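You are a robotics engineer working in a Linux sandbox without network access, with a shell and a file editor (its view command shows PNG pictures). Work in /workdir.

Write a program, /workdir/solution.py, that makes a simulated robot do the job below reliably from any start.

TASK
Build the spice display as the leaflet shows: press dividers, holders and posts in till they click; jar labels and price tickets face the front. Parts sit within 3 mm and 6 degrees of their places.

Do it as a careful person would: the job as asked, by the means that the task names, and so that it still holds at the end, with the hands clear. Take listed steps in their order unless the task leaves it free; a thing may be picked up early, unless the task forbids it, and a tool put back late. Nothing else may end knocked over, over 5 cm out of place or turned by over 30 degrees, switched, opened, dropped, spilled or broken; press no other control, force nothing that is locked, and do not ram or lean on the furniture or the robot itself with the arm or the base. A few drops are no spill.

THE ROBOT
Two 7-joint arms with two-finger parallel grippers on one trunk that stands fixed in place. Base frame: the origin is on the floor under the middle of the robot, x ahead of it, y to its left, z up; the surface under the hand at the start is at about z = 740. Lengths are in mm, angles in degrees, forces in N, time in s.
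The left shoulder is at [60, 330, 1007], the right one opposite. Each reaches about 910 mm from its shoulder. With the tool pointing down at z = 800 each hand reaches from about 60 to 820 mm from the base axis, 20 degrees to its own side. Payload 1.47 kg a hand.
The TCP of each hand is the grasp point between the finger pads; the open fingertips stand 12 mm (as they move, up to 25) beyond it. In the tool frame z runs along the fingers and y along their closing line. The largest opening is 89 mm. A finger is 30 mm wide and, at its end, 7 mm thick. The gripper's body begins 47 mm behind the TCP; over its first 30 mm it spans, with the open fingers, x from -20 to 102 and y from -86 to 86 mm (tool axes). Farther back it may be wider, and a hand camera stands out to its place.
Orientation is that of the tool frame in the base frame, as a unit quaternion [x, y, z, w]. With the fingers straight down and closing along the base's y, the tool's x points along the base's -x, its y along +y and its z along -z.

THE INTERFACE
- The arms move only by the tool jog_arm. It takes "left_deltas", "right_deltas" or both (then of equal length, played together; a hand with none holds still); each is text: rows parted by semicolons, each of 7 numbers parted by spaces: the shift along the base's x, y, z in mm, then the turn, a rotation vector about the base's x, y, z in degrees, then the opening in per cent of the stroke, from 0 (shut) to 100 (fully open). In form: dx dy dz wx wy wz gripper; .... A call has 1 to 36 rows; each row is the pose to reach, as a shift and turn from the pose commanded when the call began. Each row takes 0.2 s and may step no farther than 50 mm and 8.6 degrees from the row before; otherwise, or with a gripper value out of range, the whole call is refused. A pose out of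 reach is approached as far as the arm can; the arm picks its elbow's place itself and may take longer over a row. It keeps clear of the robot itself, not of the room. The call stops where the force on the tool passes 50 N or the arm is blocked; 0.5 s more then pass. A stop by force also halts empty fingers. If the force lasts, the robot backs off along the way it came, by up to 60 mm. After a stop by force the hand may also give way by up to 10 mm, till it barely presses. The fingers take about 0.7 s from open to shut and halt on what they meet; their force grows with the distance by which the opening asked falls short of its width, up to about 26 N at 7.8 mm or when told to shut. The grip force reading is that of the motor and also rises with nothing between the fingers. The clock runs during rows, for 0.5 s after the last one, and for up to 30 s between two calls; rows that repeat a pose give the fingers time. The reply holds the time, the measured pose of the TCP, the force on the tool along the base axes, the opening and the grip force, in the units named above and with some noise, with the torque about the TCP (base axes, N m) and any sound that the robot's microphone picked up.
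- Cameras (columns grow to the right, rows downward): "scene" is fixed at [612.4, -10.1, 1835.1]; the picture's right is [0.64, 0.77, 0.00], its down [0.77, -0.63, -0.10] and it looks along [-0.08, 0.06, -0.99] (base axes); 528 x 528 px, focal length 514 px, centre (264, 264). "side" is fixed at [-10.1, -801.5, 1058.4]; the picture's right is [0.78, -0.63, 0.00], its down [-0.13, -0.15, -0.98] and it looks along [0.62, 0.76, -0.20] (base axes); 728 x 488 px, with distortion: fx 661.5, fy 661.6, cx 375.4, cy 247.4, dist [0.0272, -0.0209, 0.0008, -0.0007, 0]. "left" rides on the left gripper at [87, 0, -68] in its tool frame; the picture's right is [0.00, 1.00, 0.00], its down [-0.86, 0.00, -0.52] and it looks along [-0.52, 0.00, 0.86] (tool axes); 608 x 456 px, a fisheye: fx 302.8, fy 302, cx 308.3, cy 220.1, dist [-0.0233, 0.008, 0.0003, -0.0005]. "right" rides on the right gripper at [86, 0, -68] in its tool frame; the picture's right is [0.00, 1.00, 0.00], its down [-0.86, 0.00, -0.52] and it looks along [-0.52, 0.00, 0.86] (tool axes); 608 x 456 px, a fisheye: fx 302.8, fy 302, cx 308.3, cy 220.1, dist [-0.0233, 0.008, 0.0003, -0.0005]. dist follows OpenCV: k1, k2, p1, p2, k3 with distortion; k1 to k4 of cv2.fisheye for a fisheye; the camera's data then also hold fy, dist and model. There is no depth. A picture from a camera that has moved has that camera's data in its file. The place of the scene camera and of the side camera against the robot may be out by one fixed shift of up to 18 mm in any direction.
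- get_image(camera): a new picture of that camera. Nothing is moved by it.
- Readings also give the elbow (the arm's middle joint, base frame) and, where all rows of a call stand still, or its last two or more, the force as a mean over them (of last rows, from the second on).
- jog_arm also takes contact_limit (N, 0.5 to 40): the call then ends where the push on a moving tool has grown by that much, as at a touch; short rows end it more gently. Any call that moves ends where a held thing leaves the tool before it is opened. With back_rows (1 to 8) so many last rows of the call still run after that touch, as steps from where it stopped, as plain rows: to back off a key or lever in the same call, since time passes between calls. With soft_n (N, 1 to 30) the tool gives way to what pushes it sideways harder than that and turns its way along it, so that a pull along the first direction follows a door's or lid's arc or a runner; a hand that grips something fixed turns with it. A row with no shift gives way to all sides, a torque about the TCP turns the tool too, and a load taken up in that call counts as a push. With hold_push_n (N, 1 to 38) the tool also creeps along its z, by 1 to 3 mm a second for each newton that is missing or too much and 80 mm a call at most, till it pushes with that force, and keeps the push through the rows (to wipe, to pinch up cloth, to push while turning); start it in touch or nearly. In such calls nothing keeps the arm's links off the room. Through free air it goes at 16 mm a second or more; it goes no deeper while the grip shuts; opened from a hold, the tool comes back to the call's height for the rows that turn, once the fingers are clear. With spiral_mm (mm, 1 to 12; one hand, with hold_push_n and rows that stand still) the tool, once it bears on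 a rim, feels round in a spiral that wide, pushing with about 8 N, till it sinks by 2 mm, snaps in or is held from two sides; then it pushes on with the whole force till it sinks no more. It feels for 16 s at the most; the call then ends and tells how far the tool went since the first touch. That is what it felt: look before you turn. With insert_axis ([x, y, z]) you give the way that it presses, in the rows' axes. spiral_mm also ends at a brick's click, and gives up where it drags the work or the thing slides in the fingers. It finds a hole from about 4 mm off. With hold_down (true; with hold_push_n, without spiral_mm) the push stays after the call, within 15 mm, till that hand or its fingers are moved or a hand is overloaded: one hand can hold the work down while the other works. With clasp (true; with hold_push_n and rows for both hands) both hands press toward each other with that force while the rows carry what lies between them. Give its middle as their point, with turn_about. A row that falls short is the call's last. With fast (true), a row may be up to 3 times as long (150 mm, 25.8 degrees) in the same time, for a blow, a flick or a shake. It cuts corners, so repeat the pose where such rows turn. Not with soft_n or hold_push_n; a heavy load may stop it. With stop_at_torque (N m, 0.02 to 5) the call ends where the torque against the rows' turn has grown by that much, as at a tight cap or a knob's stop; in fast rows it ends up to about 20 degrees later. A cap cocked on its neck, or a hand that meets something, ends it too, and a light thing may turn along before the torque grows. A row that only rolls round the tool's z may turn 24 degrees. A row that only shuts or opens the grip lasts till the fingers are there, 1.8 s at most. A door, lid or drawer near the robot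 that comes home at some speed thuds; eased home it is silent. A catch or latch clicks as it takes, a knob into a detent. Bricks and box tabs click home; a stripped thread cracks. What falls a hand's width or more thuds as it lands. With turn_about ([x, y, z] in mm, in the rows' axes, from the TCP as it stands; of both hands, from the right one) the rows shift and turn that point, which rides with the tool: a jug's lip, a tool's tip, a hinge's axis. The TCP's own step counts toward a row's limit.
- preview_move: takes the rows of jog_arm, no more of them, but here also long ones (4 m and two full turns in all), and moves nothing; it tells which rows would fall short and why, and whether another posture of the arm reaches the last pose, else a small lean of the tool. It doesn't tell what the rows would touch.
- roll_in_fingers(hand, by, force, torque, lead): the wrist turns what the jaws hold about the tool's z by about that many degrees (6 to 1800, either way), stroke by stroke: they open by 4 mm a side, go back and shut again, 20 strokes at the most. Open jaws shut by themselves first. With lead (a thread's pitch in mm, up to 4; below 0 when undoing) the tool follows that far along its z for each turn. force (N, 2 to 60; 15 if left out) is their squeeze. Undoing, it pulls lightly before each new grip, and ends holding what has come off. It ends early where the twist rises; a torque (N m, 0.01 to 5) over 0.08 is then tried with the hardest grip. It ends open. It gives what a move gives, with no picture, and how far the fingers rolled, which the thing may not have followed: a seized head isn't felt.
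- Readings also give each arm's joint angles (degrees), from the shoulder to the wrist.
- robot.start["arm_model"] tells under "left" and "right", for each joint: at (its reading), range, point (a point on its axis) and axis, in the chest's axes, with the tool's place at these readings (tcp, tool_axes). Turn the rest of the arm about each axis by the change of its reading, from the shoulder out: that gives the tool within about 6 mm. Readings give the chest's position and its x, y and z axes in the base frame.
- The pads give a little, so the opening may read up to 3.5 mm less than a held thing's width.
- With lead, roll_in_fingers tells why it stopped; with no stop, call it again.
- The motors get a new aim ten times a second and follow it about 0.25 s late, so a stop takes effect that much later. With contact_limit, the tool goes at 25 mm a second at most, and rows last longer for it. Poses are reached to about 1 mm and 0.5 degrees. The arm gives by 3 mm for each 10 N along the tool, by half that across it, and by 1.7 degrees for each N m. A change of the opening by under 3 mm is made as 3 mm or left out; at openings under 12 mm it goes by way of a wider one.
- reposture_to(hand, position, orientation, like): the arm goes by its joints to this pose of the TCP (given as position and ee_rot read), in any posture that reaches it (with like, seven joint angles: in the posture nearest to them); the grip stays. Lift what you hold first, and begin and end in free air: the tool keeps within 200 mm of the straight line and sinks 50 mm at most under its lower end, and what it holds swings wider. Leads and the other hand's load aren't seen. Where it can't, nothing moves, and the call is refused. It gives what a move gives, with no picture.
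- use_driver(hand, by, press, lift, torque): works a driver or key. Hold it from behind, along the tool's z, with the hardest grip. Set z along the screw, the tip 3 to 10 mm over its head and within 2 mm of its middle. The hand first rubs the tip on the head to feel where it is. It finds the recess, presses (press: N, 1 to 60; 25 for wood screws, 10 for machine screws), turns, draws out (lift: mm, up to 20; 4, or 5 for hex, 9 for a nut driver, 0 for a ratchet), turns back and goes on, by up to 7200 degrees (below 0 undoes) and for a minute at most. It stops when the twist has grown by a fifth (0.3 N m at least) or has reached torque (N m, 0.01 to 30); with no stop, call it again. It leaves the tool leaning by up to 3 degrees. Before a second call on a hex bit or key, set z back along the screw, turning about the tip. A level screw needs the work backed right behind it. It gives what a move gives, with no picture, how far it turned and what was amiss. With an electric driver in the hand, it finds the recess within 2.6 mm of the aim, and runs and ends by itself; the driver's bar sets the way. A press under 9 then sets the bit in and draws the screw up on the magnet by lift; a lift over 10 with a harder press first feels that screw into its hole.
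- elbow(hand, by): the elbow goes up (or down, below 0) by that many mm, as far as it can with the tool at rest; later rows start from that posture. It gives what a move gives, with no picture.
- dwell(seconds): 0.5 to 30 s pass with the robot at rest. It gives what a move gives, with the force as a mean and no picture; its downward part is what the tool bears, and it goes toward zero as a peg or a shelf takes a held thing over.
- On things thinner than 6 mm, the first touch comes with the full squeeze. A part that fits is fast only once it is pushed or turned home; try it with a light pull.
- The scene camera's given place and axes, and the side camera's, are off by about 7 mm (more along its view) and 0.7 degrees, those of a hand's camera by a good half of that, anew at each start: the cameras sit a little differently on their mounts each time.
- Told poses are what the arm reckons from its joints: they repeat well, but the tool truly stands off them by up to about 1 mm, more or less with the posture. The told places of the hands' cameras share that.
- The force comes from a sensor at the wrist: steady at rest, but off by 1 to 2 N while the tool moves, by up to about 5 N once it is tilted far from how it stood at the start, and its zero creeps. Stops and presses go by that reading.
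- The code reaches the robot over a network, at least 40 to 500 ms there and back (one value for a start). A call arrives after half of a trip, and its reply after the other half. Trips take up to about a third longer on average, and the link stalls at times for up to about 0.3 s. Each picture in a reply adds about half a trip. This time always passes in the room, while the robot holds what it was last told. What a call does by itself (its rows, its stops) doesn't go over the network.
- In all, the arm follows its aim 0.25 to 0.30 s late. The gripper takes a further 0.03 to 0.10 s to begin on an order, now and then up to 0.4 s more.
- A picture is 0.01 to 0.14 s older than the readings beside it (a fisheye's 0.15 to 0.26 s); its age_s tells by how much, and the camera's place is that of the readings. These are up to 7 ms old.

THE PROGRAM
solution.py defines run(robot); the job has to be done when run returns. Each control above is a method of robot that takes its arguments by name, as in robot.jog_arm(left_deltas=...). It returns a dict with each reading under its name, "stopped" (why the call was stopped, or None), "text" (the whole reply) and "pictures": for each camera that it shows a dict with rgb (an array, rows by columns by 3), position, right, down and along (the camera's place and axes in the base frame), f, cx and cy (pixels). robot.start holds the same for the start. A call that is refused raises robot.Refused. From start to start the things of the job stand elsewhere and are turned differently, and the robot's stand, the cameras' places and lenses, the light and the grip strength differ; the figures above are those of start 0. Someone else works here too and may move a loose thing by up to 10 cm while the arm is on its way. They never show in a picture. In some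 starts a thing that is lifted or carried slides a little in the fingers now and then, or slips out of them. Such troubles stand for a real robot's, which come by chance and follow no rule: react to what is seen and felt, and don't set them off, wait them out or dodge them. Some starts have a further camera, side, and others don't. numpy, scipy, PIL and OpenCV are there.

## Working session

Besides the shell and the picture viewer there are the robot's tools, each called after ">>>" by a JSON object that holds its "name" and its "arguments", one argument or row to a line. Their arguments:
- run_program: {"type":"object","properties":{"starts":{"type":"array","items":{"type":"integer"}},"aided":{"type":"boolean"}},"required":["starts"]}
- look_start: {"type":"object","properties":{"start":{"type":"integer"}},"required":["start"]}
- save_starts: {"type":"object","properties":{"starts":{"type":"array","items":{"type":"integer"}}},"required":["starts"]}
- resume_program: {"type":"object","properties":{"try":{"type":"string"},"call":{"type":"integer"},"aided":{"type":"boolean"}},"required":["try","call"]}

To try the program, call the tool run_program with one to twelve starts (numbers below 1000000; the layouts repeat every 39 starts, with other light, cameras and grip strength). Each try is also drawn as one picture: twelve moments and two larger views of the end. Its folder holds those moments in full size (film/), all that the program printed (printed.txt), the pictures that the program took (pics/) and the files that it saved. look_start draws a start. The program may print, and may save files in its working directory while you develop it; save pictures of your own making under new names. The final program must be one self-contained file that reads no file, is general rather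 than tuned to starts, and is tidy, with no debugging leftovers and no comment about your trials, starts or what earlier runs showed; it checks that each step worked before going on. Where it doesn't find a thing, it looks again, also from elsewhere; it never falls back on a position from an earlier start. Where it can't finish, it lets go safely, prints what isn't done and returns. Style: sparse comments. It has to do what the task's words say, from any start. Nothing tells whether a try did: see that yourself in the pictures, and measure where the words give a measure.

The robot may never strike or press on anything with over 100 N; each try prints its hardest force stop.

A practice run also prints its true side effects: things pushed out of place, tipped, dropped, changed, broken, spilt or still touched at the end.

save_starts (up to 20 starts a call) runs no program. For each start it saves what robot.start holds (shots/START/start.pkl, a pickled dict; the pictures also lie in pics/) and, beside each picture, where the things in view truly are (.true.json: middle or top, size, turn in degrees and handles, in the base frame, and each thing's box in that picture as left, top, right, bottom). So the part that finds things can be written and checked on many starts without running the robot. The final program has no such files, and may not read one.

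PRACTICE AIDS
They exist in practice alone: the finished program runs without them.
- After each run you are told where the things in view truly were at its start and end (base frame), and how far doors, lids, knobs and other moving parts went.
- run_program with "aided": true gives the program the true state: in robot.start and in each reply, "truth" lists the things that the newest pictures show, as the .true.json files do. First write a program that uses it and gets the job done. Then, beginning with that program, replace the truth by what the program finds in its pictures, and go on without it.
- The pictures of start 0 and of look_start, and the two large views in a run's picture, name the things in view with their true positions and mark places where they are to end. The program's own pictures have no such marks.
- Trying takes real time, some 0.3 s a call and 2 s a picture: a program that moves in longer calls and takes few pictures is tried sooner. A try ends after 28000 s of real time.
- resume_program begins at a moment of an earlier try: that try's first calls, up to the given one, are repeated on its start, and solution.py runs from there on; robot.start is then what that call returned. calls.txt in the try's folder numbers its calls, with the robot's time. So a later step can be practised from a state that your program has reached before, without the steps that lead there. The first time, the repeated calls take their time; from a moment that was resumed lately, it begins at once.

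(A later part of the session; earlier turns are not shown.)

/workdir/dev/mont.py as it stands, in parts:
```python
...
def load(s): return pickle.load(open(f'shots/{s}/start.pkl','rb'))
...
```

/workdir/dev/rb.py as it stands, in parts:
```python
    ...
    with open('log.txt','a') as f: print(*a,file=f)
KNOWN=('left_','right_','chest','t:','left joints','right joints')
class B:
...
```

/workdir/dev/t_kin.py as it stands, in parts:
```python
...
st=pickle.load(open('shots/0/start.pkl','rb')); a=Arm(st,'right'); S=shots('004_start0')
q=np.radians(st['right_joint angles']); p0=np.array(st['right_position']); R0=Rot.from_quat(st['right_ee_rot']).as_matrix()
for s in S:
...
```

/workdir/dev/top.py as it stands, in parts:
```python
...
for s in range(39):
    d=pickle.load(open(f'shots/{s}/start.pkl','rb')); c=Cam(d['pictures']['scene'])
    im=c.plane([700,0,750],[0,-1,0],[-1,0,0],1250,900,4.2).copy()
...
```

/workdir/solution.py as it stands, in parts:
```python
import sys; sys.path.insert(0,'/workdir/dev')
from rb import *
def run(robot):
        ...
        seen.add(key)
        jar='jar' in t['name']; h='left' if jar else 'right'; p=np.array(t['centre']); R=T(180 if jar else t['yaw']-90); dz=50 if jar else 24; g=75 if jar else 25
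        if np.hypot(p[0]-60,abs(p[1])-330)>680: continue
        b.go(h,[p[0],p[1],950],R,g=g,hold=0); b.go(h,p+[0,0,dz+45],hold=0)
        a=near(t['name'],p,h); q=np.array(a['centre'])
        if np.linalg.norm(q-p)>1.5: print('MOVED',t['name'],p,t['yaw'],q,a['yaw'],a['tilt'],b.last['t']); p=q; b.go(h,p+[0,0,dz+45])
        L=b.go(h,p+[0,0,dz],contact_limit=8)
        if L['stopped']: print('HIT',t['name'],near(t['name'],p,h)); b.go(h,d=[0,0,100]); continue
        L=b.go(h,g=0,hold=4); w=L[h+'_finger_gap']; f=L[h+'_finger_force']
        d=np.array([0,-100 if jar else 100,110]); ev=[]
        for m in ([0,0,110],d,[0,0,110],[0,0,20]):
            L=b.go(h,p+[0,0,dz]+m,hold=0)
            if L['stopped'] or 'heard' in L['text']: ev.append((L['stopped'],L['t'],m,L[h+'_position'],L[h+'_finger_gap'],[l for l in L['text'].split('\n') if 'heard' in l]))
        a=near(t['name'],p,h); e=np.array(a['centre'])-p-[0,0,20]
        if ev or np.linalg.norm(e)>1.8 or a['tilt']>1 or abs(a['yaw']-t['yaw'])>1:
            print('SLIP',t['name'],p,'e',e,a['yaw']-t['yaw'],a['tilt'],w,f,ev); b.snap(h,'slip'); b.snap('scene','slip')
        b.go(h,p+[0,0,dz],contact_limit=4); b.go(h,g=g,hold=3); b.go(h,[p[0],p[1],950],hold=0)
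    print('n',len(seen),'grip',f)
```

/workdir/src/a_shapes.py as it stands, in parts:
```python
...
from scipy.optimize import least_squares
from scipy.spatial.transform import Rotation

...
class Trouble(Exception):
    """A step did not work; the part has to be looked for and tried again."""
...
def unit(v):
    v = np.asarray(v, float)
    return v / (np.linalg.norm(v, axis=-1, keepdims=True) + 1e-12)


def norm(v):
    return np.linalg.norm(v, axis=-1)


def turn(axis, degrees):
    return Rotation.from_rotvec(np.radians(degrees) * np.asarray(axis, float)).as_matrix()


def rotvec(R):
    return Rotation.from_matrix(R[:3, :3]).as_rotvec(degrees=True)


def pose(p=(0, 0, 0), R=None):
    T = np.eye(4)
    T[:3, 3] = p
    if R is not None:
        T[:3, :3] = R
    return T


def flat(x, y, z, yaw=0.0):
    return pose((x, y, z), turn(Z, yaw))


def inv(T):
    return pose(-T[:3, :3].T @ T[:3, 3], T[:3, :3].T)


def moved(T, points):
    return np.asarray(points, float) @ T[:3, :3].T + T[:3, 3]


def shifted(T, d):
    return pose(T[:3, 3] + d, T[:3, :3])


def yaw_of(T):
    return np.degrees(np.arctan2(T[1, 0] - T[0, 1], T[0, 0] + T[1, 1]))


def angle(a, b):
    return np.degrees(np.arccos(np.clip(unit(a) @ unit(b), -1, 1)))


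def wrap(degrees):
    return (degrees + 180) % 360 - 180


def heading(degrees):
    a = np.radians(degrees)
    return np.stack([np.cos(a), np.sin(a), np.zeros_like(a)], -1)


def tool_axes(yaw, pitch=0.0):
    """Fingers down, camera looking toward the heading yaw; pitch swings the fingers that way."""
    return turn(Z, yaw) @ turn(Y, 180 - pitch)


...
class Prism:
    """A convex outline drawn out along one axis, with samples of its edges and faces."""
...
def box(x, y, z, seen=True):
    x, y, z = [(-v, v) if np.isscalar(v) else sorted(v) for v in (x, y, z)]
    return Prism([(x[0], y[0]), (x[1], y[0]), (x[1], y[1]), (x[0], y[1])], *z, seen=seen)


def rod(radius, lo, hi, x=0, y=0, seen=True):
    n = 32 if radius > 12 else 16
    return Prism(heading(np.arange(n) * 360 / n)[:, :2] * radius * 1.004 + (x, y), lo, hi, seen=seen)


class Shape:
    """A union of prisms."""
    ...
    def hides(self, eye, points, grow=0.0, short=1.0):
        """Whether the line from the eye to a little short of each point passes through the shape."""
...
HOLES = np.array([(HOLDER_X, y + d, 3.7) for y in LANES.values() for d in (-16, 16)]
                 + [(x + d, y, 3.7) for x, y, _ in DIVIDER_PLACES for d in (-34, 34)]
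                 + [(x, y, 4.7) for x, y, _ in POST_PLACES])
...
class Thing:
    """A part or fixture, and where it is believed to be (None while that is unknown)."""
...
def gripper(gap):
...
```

```bash
cd /workdir && cat > src/c_arms.py <<'E'


# ---------------------------------------------------------------- arms

CAMERA = np.array([86.4, 0, -68])
STROKE = 88.8
LINK_RADII = (65, 62, 50, 44)
LINK_SHAPES = [Shape([rod(r, -.6 * r, length)], 40) for r, length in zip(LINK_RADII, (330, 380, 150, 20))]


class Slipped(Trouble):
    """The held part has left the fingers."""


def eased(length, top):
    """Fractions of a way, one a row, with steps that grow to top and shrink again."""
    n = 1
    while (steps := np.minimum(np.minimum(np.arange(1, n + 1), np.arange(n, 0, -1)) / 3, 1)).sum() * top < length:
        n += 1
    return np.cumsum(steps) / steps.sum()


def glide(a, b, laps=0, step=40.0):
    """Poses along the line from a to b; laps adds whole turns about the vertical."""
    relative = b[:3, :3] @ a[:3, :3].T
    twist = yaw_of(relative)
    swing = rotvec(relative @ turn(Z, -twist))
    twist += 360 * laps
    shift = b[:3, 3] - a[:3, 3]
    rows = max(norm(shift) / step, np.hypot(twist, norm(swing)) / 7.8)
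    return [pose(a[:3, 3] + t * shift, turn(swing, t) @ turn(Z, t * twist) @ a[:3, :3]) for t in eased(rows, 1)]


class Arm:
    def __init__(self, rig, side):
        self.rig, self.side = rig, side
        start = rig.robot.start
        model = start['arm_model'][side]
        chest = pose(start['chest position'], np.array(start['chest axes']).T)
        self.zero, self.limits = np.radians(model['at']), np.radians(model['range'])
        self.pivots, self.axes = moved(chest, model['point']), unit(np.array(model['axis']) @ chest[:3, :3].T)
        self.tool = chest @ pose(model['tcp'], Rotation.from_matrix(np.array(model['tool_axes']).T).as_matrix())
        self.cross = np.array([np.cross(np.eye(3), a) for a in self.axes])
        self.square = self.cross @ self.cross
        self.shoulder = self.pivots[1]
        self.outward = np.sign(self.shoulder[1])
        self.home = pose(self.shoulder + (310, 70 * self.outward, 10), tool_axes(-15 * self.outward))
        self.opening = 100.0
        self.held = self.grip = self.mount = None
        self.white = np.full(3, 170.0)

    def read(self, reply):
        value = lambda name: np.array(reply[f'{self.side}_{name}'], float)
        self.pose = pose(value('position'), Rotation.from_quat(value('ee_rot')).as_matrix())
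        self.q, self.gap = np.radians(value('joint angles')), float(value('finger_gap'))
        self.force = value('mean force' if f'{self.side}_mean force' in reply else 'contact_force')
        if self.held:
            self.held.pose = self.pose @ self.grip

    @property
    def other(self):
        return next(arm for arm in self.rig.arms if arm is not self)

    # Kinematics

    def forward(self, q):
        d = (q - self.zero)[:, None, None]
        steps = np.eye(3) + np.sin(d) * self.cross + (1 - np.cos(d)) * self.square
        R, t, pivots, axes = np.eye(3), np.zeros(3), np.empty((7, 3)), np.empty((7, 3))
        for i in range(7):
            pivots[i], axes[i] = R @ self.pivots[i] + t, R @ self.axes[i]
            R = R @ steps[i]
            t = pivots[i] - R @ self.pivots[i]
        return pose(t, R) @ self.tool, pivots, axes

    def solve(self, goal, q, upright=False):
        """Joint angles for the pose by least motion from q, as the controller finds them, or None."""
        for _ in range(25 if upright else 8):
            T, pivots, axes = self.forward(q)
            M = goal[:3, :3] @ T[:3, :3].T
            error = np.r_[(goal[:3, 3] - T[:3, 3]) / 300, (M - M.T)[[2, 0, 1], [1, 2, 0]] / 2]
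            if norm(error) < 1.5e-3:
                return q
            J = np.r_[np.cross(axes, T[:3, 3] - pivots).T / 300, axes.T]
            J[:, 2] *= .3 if upright else 1
            step = J.T @ np.linalg.solve(J @ J.T + 1e-4 * np.eye(6), error)
            step[2] *= .3 if upright else 1
            q = q + step * min(1, .45 / abs(step).max())
        return None

    def easy(self, q, spare):
        """Whether a posture keeps off the joints' limits, the stretched elbow and the straight wrist."""
        inside = np.minimum(q - self.limits[:, 0], self.limits[:, 1] - q).min()
        return inside > np.radians(spare) and q[3] > np.radians(38 + spare / 2) and q[5] > np.radians(spare)

    def posture(self, goal):
        """An elbow-up posture that reaches the pose with ease, or None."""
        wrist = goal[:3, 3] - 247 * goal[:3, 2] - self.shoulder
        if norm(wrist) > 725 or norm(wrist[:2]) < 170:
            return None
        q = np.radians([0, 20, 0, 95, 0, 65, 0])
        q[0] = np.arctan2(wrist[1], wrist[0]) * self.axes[0, 2]
        T, _, axes = self.forward(q)
        q[6] = np.radians(yaw_of(T[:3, :3].T @ goal[:3, :3])) * np.sign(axes[6] @ T[:3, 2])
        q = self.solve(goal, q, upright=True)
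        if q is not None:
            q[6] = np.radians(wrap(np.degrees(q[6])))
        return q if q is not None and self.easy(q, 14) else None

    def joints(self, q):
        T, pivots, _ = self.forward(q)
        return np.r_[pivots[[1, 3, 4, 6]], [T[:3, 3] - 160 * T[:3, 2]]]

    def bodies(self, T=None, q=None, gap=None):
        """The hand and the links as things, now or at the given pose."""
        joints = self.joints(self.q if q is None else q)
        things = [Thing('hand', self.pose if T is None else T, shape=gripper(self.gap if gap is None else gap))]
        for a, b, shape in zip(joints, joints[1:], LINK_SHAPES):
            R = Rotation.align_vectors([b - a], [Z])[0].as_matrix()
            things.append(Thing('link', pose(a, R), shape=shape))
        return things

    # Clearance

    def links_clear(self, q, obstacles):
        joints = self.joints(q)
        for a, b, radius in zip(joints, joints[1:], LINK_RADII):
            points = np.linspace(a, b, int(norm(b - a) // 40) + 2)
            if self.rig.room(points, obstacles, radius + 8) < radius + 8:
                return False
        return True

    def room(self, T, obstacles, within):
        """How far the hand and its load keep from the obstacles at that pose."""
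        points = gripper(self.gap).points
        if self.held:
            points = np.r_[points, moved(self.grip, self.held.shape.points)]
        return self.rig.room(moved(T, points), obstacles, within)

    def obstacles(self):
        return [t for t in self.rig.things if t.pose is not None and t is not self.held] + self.other.bodies()

    def route(self, goal):
        """The lowest way up, across and down to the goal that the arm can follow, as three lists of poses."""
        obstacles, start = self.obstacles(), self.pose
        margins = (min(self.room(start, obstacles, 5), 5) - 1, 14, min(self.room(goal, obstacles, 5), 5) - 1)
        level = lambda T, z: shifted(T, max(z - T[2, 3], 0) * Z)
        for draw, rise, laps in itertools.product((0, 70, 160), (0, 15, 30, 50, 75, 105, 140, 190, 250), (0, 1, -1)):
            z = min(start[2, 3], goal[2, 3]) + rise
            a, b = level(start, z), level(goal, z)
            if abs(yaw_of(b[:3, :3] @ a[:3, :3].T) + 360 * laps) > 350:
                continue
            across = glide(a, b, laps, 25 if draw else 40)
            for t, T in zip(np.linspace(0, 1, len(across) + 1)[1:], across):
                T[:2, 3] += draw * np.sin(np.pi * t) * unit((self.shoulder - T[:3, 3])[:2])
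            legs = [glide(start, a, step=20), across, glide(b, goal, step=20)]
            if self.passable(legs, margins, obstacles):
                return legs
        return None

    def passable(self, legs, margins, obstacles):
        if min(self.room(legs[k][-1], obstacles, margins[1]) for k in (0, 1)) < margins[1]:
            return False
        q, postures = self.q, []
        for T in itertools.chain(*legs):
            q = self.solve(T, q)
            if q is None or not self.easy(q, 3) and self.easy(self.q, 3):
                return False
            postures.append(q)
        before = self.pose
        for leg, margin in zip(legs, margins):
            for T in leg:
                if any(self.room(U, obstacles, margin + 1) < margin for U in (T, shifted(T, (before - T)[:3, 3] / 2))):
                    return False
                before = T
        return all(self.links_clear(q, obstacles) for q in postures[::-2][:-1])

    # Motion

    def jog(self, poses, **options):
        """Plays poses, taking the measured pose as the commanded one; tells whether a touch ended it."""
        rows = [np.r_[T[:3, 3] - self.pose[:3, 3], rotvec(T[:3, :3] @ self.pose[:3, :3].T), self.opening] for T in poses]
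        text = ';'.join(' '.join(f'{v:.3f}' for v in row) for row in rows)
        reply = self.rig.call('jog_arm', **{f'{self.side}_deltas': text}, **options)
        if self.held and 'left the tool' in (reply['stopped'] or ''):
            raise Slipped(f'the {self.held} slipped out')
        if reply['stopped'] and not options:
            raise Trouble(reply['stopped'])
        return bool(reply['stopped'])

    def follow(self, poses):
        if norm(poses[-1][:3, 3] - self.pose[:3, 3]) < .2 and norm(rotvec(poses[-1] @ inv(self.pose))) < .15:
            return
        while poses:
            n = next((i for i, T in enumerate(poses[:35]) if norm(rotvec(T @ inv(self.pose))) > 170), 35)
            part, poses = poses[:n], poses[n:]
            self.jog(part + part[-1:] * (not poses))
            if norm(part[-1][:3, 3] - self.pose[:3, 3]) > 15:
                raise Trouble(f'the {self.side} arm fell short')

    def line(self, goal, step=20.0):
        self.follow(glide(self.pose, goal, step=step))

    def settle(self, goal):
        for _ in range(3):
            if norm(goal[:3, 3] - self.pose[:3, 3]) > .35 or norm(rotvec(goal @ inv(self.pose))) > .3:
                self.line(goal)

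    def feel(self, way, force, speed=3.0):
        """Moves by that vector, at most speed mm a row, till the push has grown by force."""
        n = int(np.clip(np.ceil(norm(way) / speed), 1, 34))
        poses = [shifted(self.pose, way * i / n) for i in [*range(1, n + 1), n, n]]
        return self.jog(poses, contact_limit=force)

    def set_gap(self, gap, rows=1):
        self.opening = float(np.clip(100 * gap / STROKE, 0, 100))
        self.jog([self.pose] * rows)

    def weigh(self):
        self.rig.call('dwell', seconds=.5)
        return self.force

    def travel(self, goal):
        legs = self.route(goal)
        if legs is None and not self.other.held and not self.other.parked():
            self.other.park()
            legs = self.route(goal)
        if legs is None and not self.parked():
            self.park()
            legs = self.route(goal)
        if legs is None:
            raise Trouble(f'the {self.side} arm has no free way')
        for leg in legs:
            self.follow(leg)

    def parked(self):
        return norm(self.pose[:3, 3] - self.home[:3, 3]) < 20

    def park(self):
        """Goes up and home, and raises the elbow there if it has drifted."""
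        near = pose(self.home[:3, 3], self.pose[:3, :3])
        for goal in (self.home, near):
            if (legs := self.route(goal)) is not None:
                break
        else:
            raise Trouble(f'the {self.side} arm has no free way home')
        for leg in legs:
            self.follow(leg)
        like = self.posture(self.home)
        if abs(like - self.q).max() > np.radians(20):
            self.rig.call('reposture_to', hand=self.side, position=self.home[:3, 3].tolist(), like=np.degrees(like).tolist(),
                          orientation=Rotation.from_matrix(self.home[:3, :3]).as_quat().tolist())

    # Camera

    def look(self):
        view = View(self.rig.picture(self.side))
        view.anchor = pose(self.pose[:3, 3], view.pose[:3, :3])
        if self.mount is None:
            self.mount = inv(view.anchor) @ view.pose
        view.pose, view.white = view.anchor @ self.mount, self.white
        view.blockers = self.bodies() + self.other.bodies()
        note('look', self, view)  #dev
        return view

    def viewpoint(self, target, azimuth, elevation, distance, lean):
        """The tool pose that puts the camera on that side of the target, the fingers leaning toward it."""
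        eye = target + distance * (np.cos(np.radians(elevation)) * heading(azimuth) + np.sin(np.radians(elevation)) * Z)
        R = tool_axes(azimuth + 180, lean)
        return pose(eye - R @ CAMERA, R)

    def watch(self, target, azimuths, elevation=55, distance=230, points=None, stray=60):
        """Looks at the target from as near to one of the azimuths as is free and unhidden; None if nowhere is."""
        options = []
        for centre, da, de, dd, aim in itertools.product(azimuths, range(-stray, stray + 1, 15), (0, -10, 12, 25),
                                                         (0, 45, 100), (10, 25, 40)):
            lean = 90 - (elevation + de) - aim
            if elevation + de <= 90 and -30 <= lean <= 50:
                T = self.viewpoint(target, centre + da, elevation + de, distance + dd, lean)
                swing = norm(rotvec(T @ inv(self.pose)))
                options.append((abs(da) / 15 + abs(de) / 8 + dd / 40 + abs(aim - 25) / 30 + abs(lean) / 40 + swing / 150, T))
        obstacles, tries = self.obstacles(), 0
        for _, T in sorted(options, key=lambda option: option[0]):
            if (q := self.posture(T)) is None or self.room(T, obstacles, 22) < 22 or not self.links_clear(q, obstacles):
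                continue
            if points is not None and unhidden(moved(T, CAMERA), points, obstacles).mean() < .6:
                continue
            if (legs := self.route(T)) is not None:
                for leg in legs:
                    self.follow(leg)
                return self.look()
            if (tries := tries + 1) == 5:
                break
        return None


class Rig:
    """The robot and what is known of the things round it."""

    def __init__(self, robot):
        self.robot, self.things, self.table, self.clicks = robot, [], 740.0, 0
        self.arms = [Arm(self, side) for side in ('left', 'right')]
        for arm in self.arms:
            arm.read(robot.start)

    def call(self, control, **arguments):
        try:
            reply = getattr(self.robot, control)(**arguments)
        except self.robot.Refused as refusal:
            raise Trouble(f'{control} was refused: {refusal}')
        for arm in self.arms:
            arm.read(reply)
        self.clicks += sum('snap' in line or 'click' in line for line in reply['text'].split('\n') if 'heard' in line)
        note('call', self, control, arguments, reply)  #dev
        return reply

    def picture(self, camera):
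        return self.robot.get_image(camera=camera)['pictures'][camera]

    def room(self, points, obstacles, within):
        lo, hi = points.min(0), points.max(0)
        least = min(within, lo[2] - self.table)
        for thing in obstacles:
            centre = thing.centre
            if norm(centre - np.clip(centre, lo, hi)) < thing.shape.radius + within:
                least = min(least, thing.distance(points, within))
        return least
E
cat > src/b_vision.py <<'E'


# ---------------------------------------------------------------- pictures

class View:
    """A picture, its camera's place, and the robot's parts that may hide things in it."""

    def __init__(self, picture):
        u, _, vt = np.linalg.svd(np.array([picture[k] for k in ('right', 'down', 'along')], float).T)
        self.pose = pose(picture['position'], u @ vt)
        self.rgb = np.asarray(picture['rgb'], np.uint8)
        self.f = np.array([picture['f'], picture.get('fy', picture['f'])], float)
        self.c = np.array([picture['cx'], picture['cy']], float)
        self.fisheye = np.r_[picture['dist'][3::-1], 1] if picture.get('model') == 'fisheye' else None
        self.white, self.blockers, self.maps = np.full(3, 170.0), [], {}

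    @property
    def eye(self):
        return self.pose[:3, 3]

    def project(self, points):
        q = (points - self.eye) @ self.pose[:3, :3]
        if self.fisheye is None:
            return q[..., :2] / np.maximum(q[..., 2:], 1) * self.f + self.c
        r = norm(q[..., :2]) + 1e-9
        t = np.minimum(np.arctan2(r, q[..., 2]), 1.8)
        return q[..., :2] * (t * np.polyval(self.fisheye, t * t) / r)[..., None] * self.f + self.c

    def rays(self, uv):
        xy = (uv - self.c) / self.f
        r = t = norm(xy) + 1e-9
        if self.fisheye is not None:
            for _ in range(5):
                t = r / np.polyval(self.fisheye, t * t)
            xy = xy * (np.tan(t) / r)[..., None]
        return unit(np.concatenate([xy, np.ones_like(xy[..., :1])], -1)) @ self.pose[:3, :3].T

    def on_level(self, uv, z):
        d = self.rays(uv)
        return self.eye + d * ((z - self.eye[2]) / np.minimum(d[..., 2], -1e-3))[..., None]

    def inside(self, uv, border=3):
        ok = ((uv > border) & (uv < np.array(self.rgb.shape[1::-1]) - 1 - border)).all(-1)
        return ok if self.fisheye is None else ok & (norm((uv - self.c) / self.f) < 1.04)


def sample(image, uv):
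    flat_uv = np.asarray(uv, np.float32).reshape(-1, 2)
    padded = np.resize(flat_uv, (len(flat_uv) // 512 + 1, 512, 2))
    values = cv2.remap(image, padded, None, cv2.INTER_LINEAR, borderMode=cv2.BORDER_REPLICATE)
    return values.reshape(-1, *image.shape[2:])[:len(flat_uv)].reshape(uv.shape[:-1] + image.shape[2:])


def unhidden(eye, points, things, grow=0.0):
    free = np.ones(len(points), bool)
    d = points - eye
    for thing in things:
        to_centre = thing.centre - eye
        nearest = d * np.clip(d @ to_centre / (d * d).sum(1), 0, 1)[:, None]
        test = free & (norm(nearest - to_centre) < thing.shape.radius + grow)
        if test.any():
            T = inv(thing.pose)
            free[test] = ~thing.shape.hides(moved(T, eye), moved(T, points[test]), grow, 2.5 + 2 * grow)
    return free


# ---------------------------------------------------------------- the base's holes

HOLE_POINTS = HOLES * (1, 1, 0)


def dark_spots(view):
    """Middles of small round spots that are much darker than a bright surround."""
    grey = view.rgb.astype(np.float32).mean(2)
    disc = cv2.getStructuringElement(cv2.MORPH_ELLIPSE, (9, 9) if view.fisheye is None else (25, 25))
    surround = cv2.morphologyEx(cv2.GaussianBlur(grey, (0, 0), 1), cv2.MORPH_CLOSE, disc)
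    depth = 1 - cv2.GaussianBlur(grey, (0, 0), .6) / np.maximum(surround, 1)
    labels, _ = ndimage.label((depth > .3) & (surround > .55 * np.percentile(grey, 90)))
    spots = []
    for i, window in enumerate(ndimage.find_objects(labels), 1):
        mask = labels[window] == i
        if 2 < mask.sum() < 450 and mask.mean() > .5 and max(mask.shape) < 2.6 * min(mask.shape):
            weight = mask * np.minimum(depth[window] - .3, .1)
            spots.append(np.add(ndimage.center_of_mass(weight), [s.start for s in window])[::-1])
    return np.reshape(spots, (-1, 2))


def match_holes(view, z):
    """The base pose at height z that puts most of its holes on dark spots, and how many."""
    spots = view.on_level(dark_spots(view), z)
    spots = spots[norm(spots - view.eye) < 1500]
    best = 0, None
    for yaw in np.arange(-60, 60.1, 1.5):
        votes = (spots[:, None] - HOLE_POINTS @ turn(Z, yaw).T).reshape(-1, 3)
        for near in sorted(cKDTree(votes).query_ball_point(votes, 5.5), key=len)[-1:]:
            score = len(near) - norm(votes[near].std(0)) / 5
            if score > best[0]:
                best = score, flat(*votes[near].mean(0), yaw)
    return best


def calibrate(views, mount, base):
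    """The camera's place on the hand and the base's pose, from the holes in views of different turn and tilt."""
    spots = [dark_spots(view) for view in views]
    pairs = []

    def unpack(x):
        return mount @ pose(x[:3], turn(x[3:6], 1)), base @ flat(*x[6:])

    def holes(x):
        M, B = unpack(x)
        for view in views:
            view.pose = view.anchor @ M
            yield view.project(moved(B, HOLE_POINTS))

    def misses(x):
        return np.concatenate([(uv[i] - seen).ravel() for uv, (i, seen) in zip(holes(x), pairs)] + [x[:3] / 40, x[3:6] / 4])

    x = np.zeros(10)
    for view, seen in zip(views, spots):
        count, own = match_holes(view, base[2, 3])
        found = count > 5 and norm(own[:3, 3] - base[:3, 3]) < 40
        pairs.append(pair_up(view.project(moved(own, HOLE_POINTS)), seen, 7) if found else pair_up(seen[:0], seen, 0))
    for limit in (4, 2, 1.2, 1.2):
        x = least_squares(misses, x, loss='soft_l1', f_scale=.5).x
        pairs = [pair_up(uv, seen, limit) for uv, seen in zip(holes(x), spots)]
    note('calibrated', x, [len(i) for i, _ in pairs], misses(x)[:-6].std())  #dev
    return *unpack(x), sum(len(i) >= 6 for i, _ in pairs)


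def pair_up(expected, seen, limit):
    if not len(seen) or not len(expected):
        return np.zeros(0, int), np.zeros((0, 2))
    distance, index = cKDTree(seen).query(expected)
    return np.flatnonzero(distance < limit), seen[index[distance < limit]]


def plate_colour(views, base):
    points = moved(base, [(x, y, 0) for x in (-56, -25, -8, 8) for y in range(-95, 96, 10)])
    colours = np.concatenate([sample(view.rgb, uv[view.inside(uv) & unhidden(view.eye, points, view.blockers, 3)])
                              for view in views for uv in [view.project(points)]]).astype(float)
    return np.median(colours[colours.sum(1) >= np.median(colours.sum(1))], 0)
E
sed -i 's/^from scipy.spatial.transform import Rotation/from scipy.spatial import cKDTree\nfrom scipy.spatial.transform import Rotation/' src/a_shapes.py
cat > dev/build.py <<'E'
# usage: build.py [final] [extra module]   -> /workdir/solution.py (dev build keeps '#dev' lines and appends dev/hooks.py)
import sys, glob, re
final = 'final' in sys.argv
text = ''.join(open(f).read() for f in sorted(glob.glob('/workdir/src/*.py')))
if final:
    text = ''.join(l for l in text.splitlines(True) if '#dev' not in l)
    assert 'note(' not in text
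else:
    text += open('/workdir/dev/hooks.py').read()
    open('/workdir/dev/sol.py', 'w').write(text)
    for f in sys.argv[1:]: text += '\n' + open(f).read()
compile(text, 'solution.py', 'exec')
open('/workdir/solution.py', 'w').write(text)
print(len(text.splitlines()), 'lines')
E
cat > dev/hooks.py <<'E'


# ---------------------------------------------------------------- development hooks
import os, pickle, time, copy
DEV = dict(n=0, calls=0, truth=None, t=0, on=os.path.basename(os.getcwd()) != 'workdir', rig=None, cpu=time.process_time())
np.set_printoptions(suppress=True, linewidth=200)


def log(*a):
    if DEV['on']:
        with open('log.txt', 'a') as f:
            print(*a, file=f)
    elif DEV.get('echo'):
        print(*a)


def ps(T):
    if T is None: return 'None'
    return '(%.1f %.1f %.1f y%.1f t%.1f)' % (*T[:3, 3], yaw_of(T), angle(T[:3, 2], Z))


def pt(T):
    return '(%.1f %.1f %.1f y%.0f t%.0f)' % (*T[:3, 3], np.degrees(np.arctan2(-T[0, 1], T[1, 1])), angle(T[:3, 2], -Z))


def freeze(things):
    return [(t.kind, t.colour, None if t.pose is None else t.pose.copy(), t.placed) for t in things]


def note(what, *a):
    if what == 'call':
        rig, control, arguments, reply = a
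        DEV['calls'] += 1; DEV['t'] = reply['t']; DEV['rig'] = rig
        side = arguments.get('hand') or ('left' if 'left_deltas' in arguments else 'right' if 'right_deltas' in arguments else None)
        extra = [l for l in reply['text'].split('\n') if l and not l.startswith(('left_', 'right_', 'chest', 't:', 'left joints', 'right joints', 'stopped'))]
        opts = {k: v for k, v in arguments.items() if 'deltas' not in k and k not in ('hand', 'position', 'orientation', 'like')}
        for arm in rig.arms:
            if arm.side == side or side is None and arm.held:
                log('  #%d t%.0f %s %s %s F%s g%.1f q%s' % (DEV['calls'], reply['t'], control[:3], arm.side[0], pt(arm.pose), arm.force.round(1), arm.gap,
                    np.degrees(arm.q).round().astype(int).tolist()), opts or '', reply['stopped'] or '', extra or '')
    elif what == 'look':
        arm, view = a
        view.id = DEV['n']; DEV['n'] += 1; DEV['calls'] += 1
        if not DEV['on']: return
        rig = arm.rig if isinstance(arm, Arm) else arm
        name = arm.side if isinstance(arm, Arm) else 'scene'
        d = {k: v for k, v in view.__dict__.items() if k not in ('blockers', 'maps', 'rgb')}
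        d.update(jpg=cv2.imencode('.png', view.rgb)[1], name=name, things=freeze(rig.things), truth=DEV['truth'], table=rig.table,
                 arms=[(x.pose, x.q, x.gap, x.held and rig.things.index(x.held)) for x in rig.arms])
        pickle.dump(d, open('v%03d.pkl' % view.id, 'wb'))
        log('  #%d view %d %s eye %s' % (DEV['calls'], view.id, name, view.eye.round()))
    else:
        log(what, *[ps(x) if isinstance(x, np.ndarray) and x.shape == (4, 4) else np.round(x, 2) if isinstance(x, (np.ndarray, float)) else str(x) for x in a])


def _picture(self, camera):
    reply = self.robot.get_image(camera=camera)
    DEV['truth'] = reply.get('truth')
    return reply['pictures'][camera]


Rig.picture = _picture
E
cat > dev/x_survey.py <<'E'
def run(robot):
    pickle.dump({k: v for k, v in robot.start.items() if k != 'pictures'}, open('start.pkl', 'wb'))
    rig = Rig(robot)
    for arm in rig.arms: arm.park()
    scene = View(rig.picture('scene')); scene.blockers = rig.arms[0].bodies() + rig.arms[1].bodies(); note('look', rig, scene)
    count, B = match_holes(scene, 758); note('base', count, B)
    base = Thing('base', B); rig.things.append(base)
    rig.things.append(Thing('keep', flat(*B[:3, 3]), shape=Shape([box((-200, 170), 480, (-18, 140)), Prism([(0, 130), (0, 400), (330, 400), (330, 260)], -400, 400, axis=1)], 50)))
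    for arm in rig.arms:
        az = np.degrees(np.arctan2(*(arm.shoulder - B[:3, 3])[1::-1]))
        views = []
        for da, el, d in ((0, 45, 300), (-80, 70, 260), (0, 88, 250), (80, 70, 260), (0, 60, 260)):
            v = arm.watch(base.pose[:3, 3], [az + da], el, d, stray=30)
            if v: views.append(v)
        arm.mount, B2, n = calibrate(views, arm.mount, base.pose)
        arm.white = plate_colour(views, B2)
        note('base', B2, n, len(views), arm.white); base.pose = B2
        c = B2[:3, 3] + (-20, 300 * arm.outward, 0)
        for off, a, el, d in (((0, 0, 0), 180, 70, 330), ((40, 60 * arm.outward, 0), 90 * arm.outward, 65, 270), ((0, 0, 0), 180, 45, 300), ((30, 0, 0), -90 * arm.outward, 65, 270)):
            arm.watch(c + off, [a], el, d)
        arm.park()
    print('cpu', time.process_time() - DEV['cpu'], 't', DEV['t'])
E
python3 dev/build.py dev/x_survey.py && cat > dev/fake.py <<'E'
# offline kinematic stand-in for the robot (no pictures, no contact)
import sys; sys.path.insert(0,'/workdir/dev')
from sol import *
class Fake:
    class Refused(Exception): pass
    def __init__(s,start=0):
        s.start=pickle.load(open(f'/workdir/shots/{start}/start.pkl','rb')); s.r=dict(s.start); s.rig=Rig(s); s.arms={a.side:a for a in s.rig.arms}; s.t=0; s.width={}
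    def put(s,a,T,q):
        a.pose,a.q=T,q; h=a.side
        s.r.update({h+'_position':T[:3,3].tolist(),h+'_ee_rot':Rotation.from_matrix(T[:3,:3]).as_quat().tolist(),h+'_joint angles':np.degrees(q).tolist(),'t':s.t,'text':'','stopped':None})
    def jog_arm(s,**k):
        h='left' if 'left_deltas' in k else 'right'; a=s.arms[h]; rows=np.array([r.split() for r in k[h+'_deltas'].split(';')],float)
        assert len(rows)<=36; q=a.q; last=a.pose
        for r in rows:
            T=pose(a.pose[:3,3]+r[:3],turn(r[3:6],1)@a.pose[:3,:3])
            if norm(T[:3,3]-last[:3,3])>50 or norm(rotvec(T@inv(last)))>8.6: raise s.Refused('step %s'%r)
            q=a.solve(T,q); last=T
            if q is None: raise s.Refused('short')
        s.t+=.2*len(rows)+.8; s.r[h+'_finger_gap']=max(rows[-1,6]*.888,s.width.get(h,0)); s.put(a,T,q); return dict(s.r)
    def reposture_to(s,hand,position,orientation,like):
        s.t+=3; s.put(s.arms[hand],pose(position,Rotation.from_quat(orientation).as_matrix()),np.radians(like)); return dict(s.r)
    def dwell(s,seconds): s.t+=seconds; return dict(s.r)
    def get_image(s,camera): return dict(pictures=s.start['pictures'])
E
python3 - <<'E'
import sys; sys.path.insert(0,'/workdir/dev')
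from fake import *
DEV['echo']=True
print(len(gripper(89).points))
for st in (0,):
    rig=Rig(Fake(st)); t=time.time()
    for a in rig.arms: a.park()
    print(time.time()-t)
    scene=View(rig.picture('scene')); count,B=match_holes(scene,758); print(count,ps(B),time.time()-t)
    rig.things.append(Thing('keep', flat(*B[:3, 3]), shape=Shape([box((-200, 170), 480, (-18, 140)), Prism([(0, 130), (0, 400), (330, 400), (330, 260)], -400, 400, axis=1)], 50)))
    for arm in rig.arms:
        az = np.degrees(np.arctan2(*(arm.shoulder - B[:3, 3])[1::-1]))
        for da, el, d in ((0, 45, 300), (-80, 70, 260), (0, 88, 250), (80, 70, 260), (0, 60, 260)):
            v = arm.watch(B[:3, 3], [az + da], el, d, stray=30); print(v is not None,round(time.time()-t,2))
        arm.park()
DEV['echo']=False
for st in range(39):
    scene=View(pickle.load(open(f'/workdir/shots/{st}/start.pkl','rb'))['pictures']['scene']); count,B=match_holes(scene,758); print(st,round(count,1),B[:2,3].round(),round(yaw_of(B)),end='; ')
E
```

```text
818 lines
3817
  #1 t5 jog l (405.7 268.7 1015.3 y169 t0) F[0. 0. 0.] g88.8 q[12, -25, -1, 133, -1, 72, -1]   
  #2 t11 jog l (371.4 394.3 1017.0 y-23 t0) F[0. 0. 0.] g88.8 q[-28, -33, 13, 138, 7, 74, 138]   
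  #3 t12 jog l (369.9 400.0 1017.1 y-15 t0) F[0. 0. 0.] g88.8 q[-30, -33, 14, 138, 8, 75, 144]   
  #4 t15 jog r (370.1 -400.0 1017.1 y15 t0) F[0. 0. 0.] g88.8 q[62, -60, -49, 134, -41, 94, -166]   
  #5 t18 rep r (370.1 -400.0 1017.1 y15 t0) F[0. 0. 0.] g88.8 q[-13, -32, 0, 138, 0, 74, 152]   
0.09199690818786621
15.86967477809923 (584.9 -12.4 758.0 y0.0 t0.0) 0.2391214370727539
  #6 t22 jog l (487.6 19.4 964.0 y-18 t35) F[0. 0. 0.] g88.8 q[-45, -35, 83, 134, 51, 24, 166]   
True 0.47
  #8 t26 jog l (581.8 -19.7 950.4 y-113 t10) F[0. 0. 0.] g88.8 q[-119, -40, 133, 76, 39, 78, 79]   
True 0.54
  #10 t28 jog l (581.8 -19.7 987.6 y-113 t10) F[0. 0. 0.] g88.8 q[-120, -39, 133, 71, 38, 83, 81]   
  #11 t34 jog l (556.2 16.7 987.6 y80 t11) F[0. 0. 0.] g88.8 q[-130, -33, 156, 69, 6, 88, -71]   
  #12 t37 jog l (621.6 -14.4 987.6 y-3 t2) F[0. 0. 0.] g88.8 q[-144, -39, 172, 59, 4, 81, -154]   
  #13 t39 jog l (621.6 -14.4 937.6 y-3 t2) F[0. 0. 0.] g88.8 q[-143, -39, 172, 67, 4, 72, -154]   
True 0.87
  #15 t42 jog l (590.4 -6.6 950.4 y47 t10) F[0. 0. 0.] g88.8 q[-130, -33, 160, 78, 1, 69, -100]   
True 0.93
  #17 t45 jog l (560.6 -4.5 948.8 y-18 t20) F[0. 0. 0.] g88.8 q[-135, -14, 169, 109, -5, 38, -159]   
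True 0.99Traceback (most recent call last):
  File "<stdin>", line 15, in <module>
  File "/workdir/dev/sol.py", line 652, in park
    raise Trouble(f'the {self.side} arm has no free way home')
sol.Trouble: the left arm has no free way home
```

```bash
cd /workdir && python3 - <<'E'
import re
s=open('src/c_arms.py').read()
s=s.replace("self.home = pose(self.shoulder + (310, 70 * self.outward, 10), tool_axes(-15 * self.outward))","self.home = pose(self.shoulder + (440, 70 * self.outward, 10), tool_axes(180))")
s=s.replace("""    def travel(self, goal):
        legs = self.route(goal)
""","""    def tidy(self):
        if not self.held and abs(self.q[2]) > np.radians(50):
            self.park()

    def travel(self, goal):
        self.tidy()
        legs = self.route(goal)
""")
s=s.replace("""        options = []
        for centre, da""","""        self.tidy()
        options = []
        for centre, da""")
open('src/c_arms.py','w').write(s)
E
python3 dev/build.py dev/x_survey.py; python3 - <<'E'
import sys; sys.path.insert(0,'/workdir/dev')
from fake import *
o=[]
for st in range(39):
    scene=View(pickle.load(open(f'/workdir/shots/{st}/start.pkl','rb'))['pictures']['scene']); count,B=match_holes(scene,758); print(st,round(count,1),B[:2,3].round(),round(yaw_of(B)),end='; ')
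    rig=Rig(Fake(st))
    for a in rig.arms: a.park()
print()
DEV['echo']=True
for st in (0,):
    rig=Rig(Fake(st)); t=time.time()
    for a in rig.arms: a.park()
    scene=View(rig.picture('scene')); count,B=match_holes(scene,758)
    rig.things.append(Thing('keep', flat(*B[:3, 3]), shape=Shape([box((-200, 170), 480, (-18, 140)), Prism([(0, 130), (0, 400), (330, 400), (330, 260)], -400, 400, axis=1)], 50)))
    for arm in rig.arms:
        az = np.degrees(np.arctan2(*(arm.shoulder - B[:3, 3])[1::-1]))
        for da, el, d in ((0, 45, 300), (-80, 70, 260), (0, 88, 250), (80, 70, 260), (0, 60, 260)):
            v = arm.watch(B[:3, 3], [az + da], el, d, stray=30); print(v is not None,round(time.time()-t,2))
        arm.park()
E
```

```text
824 lines
0 15.9 [585. -12.] 0; 1 15.8 [639.  67.] 0; 2 14.8 [684. -46.] 0; 3 15.9 [615.  43.] 0; 4 14.9 [506.  56.] 0; 5 15.7 [620.   4.] 0; 6 14.4 [576. 167.] 2; 7 6.4 [945. 243.] -4; 8 13.6 [526. 135.] 0; 9 13.8 [616. 183.] 0; 10 2.7 [  96. -224.] 60; 11 15.9 [618. 165.] 0; 12 15.8 [578. -33.] 0; 13 15.8 [602.  71.] 0; 14 12.8 [612.  45.] 2; 15 13.8 [623.  66.] 0; 16 5.9 [581.  19.] 0; 17 15.9 [579.  10.] 0; 18 5.6 [550. -11.] 0; 19 15.9 [619.  61.] 0; 20 15.8 [592.  -2.] 0; 21 15.8 [575. 110.] 2; 22 15.9 [519.  25.] 0; 23 15.9 [575.   2.] 0; 24 15.9 [579.   7.] 0; 25 6.8 [609. -32.] 2; 26 11.9 [472. -84.] 0; 27 15.9 [516. 166.] 0; 28 11.8 [617.  30.] -2; 29 12.8 [559.  31.] 2; 30 15.9 [576.  10.] 0; 31 15.8 [515. 148.] 0; 32 15.9 [609. 115.] 0; 33 7.9 [631.  55.] 0; 34 15.7 [562. 100.] 0; 35 1.9 [169. 358.] 2; 36 15.8 [638. 109.] 0; 37 15.8 [534.  75.] 0; 38 15.9 [587. 121.] 0; 
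  #208 t5 jog l (494.9 378.6 1016.8 y165 t0) F[0. 0. 0.] g88.8 q[13, -8, -18, 117, -3, 71, -19]   
  #209 t7 jog l (499.9 400.0 1017.1 y180 t0) F[0. 0. 0.] g88.8 q[11, -7, -19, 115, -2, 71, -7]   
  #210 t12 jog r (493.9 -381.9 1021.6 y-165 t0) F[0. 0. 0.] g88.8 q[44, -12, -47, 116, -9, 72, -14]   
  #211 t14 jog r (500.1 -400.0 1017.1 y180 t0) F[0. 0. 0.] g88.8 q[42, -9, -48, 115, -7, 71, -3]   
  #212 t17 rep r (500.1 -400.0 1017.1 y180 t0) F[0. 0. 0.] g88.8 q[-9, -6, 0, 115, 0, 71, -9]   
  #213 t22 jog l (516.6 63.8 964.0 y-48 t35) F[0. 0. 0.] g88.8 q[20, -5, 10, 136, 36, 19, 130]   
True 0.33
  #215 t25 jog l (581.8 -19.7 950.4 y-113 t10) F[0. 0. 0.] g88.8 q[23, 32, 10, 78, 5, 70, 97]   
True 0.39
  #217 t31 jog l (556.2 16.7 941.8 y80 t11) F[0. 0. 0.] g88.8 q[12, 36, 34, 75, -24, 84, -54]   
  #218 t34 jog l (621.6 -14.4 937.6 y-3 t2) F[0. 0. 0.] g88.8 q[5, 47, 47, 66, -34, 78, -135]   
True 0.65
  #220 t37 jog l (590.4 -6.6 950.4 y47 t10) F[0. 0. 0.] g88.8 q[10, 37, 38, 76, -33, 76, -82]   
True 0.71
  #222 t40 jog l (560.6 -4.5 948.8 y-18 t20) F[0. 0. 0.] g88.8 q[-14, 23, 55, 108, -36, 44, -139]   
True 0.77
  #224 t45 jog l (509.2 337.8 1006.6 y151 t10) F[0. 0. 0.] g88.8 q[-28, -5, 30, 116, -8, 70, -24]   
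  #225 t47 jog l (499.9 400.0 1017.1 y180 t0) F[0. 0. 0.] g88.8 q[-34, -7, 24, 115, 3, 71, -11]   
  #226 t50 rep l (499.9 400.0 1017.1 y180 t0) F[0. 0. 0.] g88.8 q[-9, -6, 0, 115, 0, 71, -9]   
  #227 t55 jog r (514.1 -86.2 964.0 y46 t35) F[0. 0. 0.] g88.8 q[-1, -8, 28, 138, 43, 21, 126]   
True 0.97
  #229 t61 jog r (505.5 -75.8 955.4 y-148 t40) F[0. 0. 0.] g88.8 q[13, 52, 27, 47, -6, 122, -1]   
  #230 t65 jog r (590.2 -18.4 950.4 y-49 t10) F[0. 0. 0.] g88.8 q[3, 35, 44, 81, -35, 75, -80]   
True 1.26
  #232 t67 jog r (621.7 -11.6 937.6 y1 t2) F[0. 0. 0.] g88.8 q[-2, 46, 52, 71, -37, 78, -133]   
True 1.32
  #234 t73 jog r (510.3 -367.6 1010.5 y-165 t1) F[0. 0. 0.] g88.8 q[-41, -6, 35, 115, 3, 70, -22]   
  #235 t74 jog r (500.1 -400.0 1017.1 y-180 t0) F[0. 0. 0.] g88.8 q[-44, -7, 33, 115, 4, 71, -13]   
  #236 t77 rep r (500.1 -400.0 1017.1 y180 t0) F[0. 0. 0.] g88.8 q[-9, -6, 0, 115, 0, 71, -9]   
  #237 t81 jog r (582.0 -5.0 950.4 y111 t10) F[0. 0. 0.] g88.8 q[17, 29, 15, 83, 3, 68, 98]   
True 1.47
  #239 t84 jog r (567.2 -30.8 948.8 y46 t20) F[0. 0. 0.] g88.8 q[23, 11, 6, 113, 8, 37, 158]   
True 1.54
  #241 t89 jog r (500.1 -400.0 1017.1 y180 t0) F[0. 0. 0.] g88.8 q[-2, -6, -7, 115, -1, 71, -8]   
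```

```bash
cd /workdir && python3 - <<'E'
s=open('dev/x_survey.py').read()
s=s.replace("            if v: views.append(v)\n","            if v: views.append(v)\n            if da == 80: rig.call('elbow', hand=arm.side, by=200)\n")
s=s.replace("            arm.watch(c + off, [a], el, d)\n","            arm.watch(c + off, [a], el, d)\n            if el == 45: rig.call('elbow', hand=arm.side, by=200)\n")
open('dev/x_survey.py','w').write(s)
E
python3 dev/build.py dev/x_survey.py
```

```text
826 lines
```

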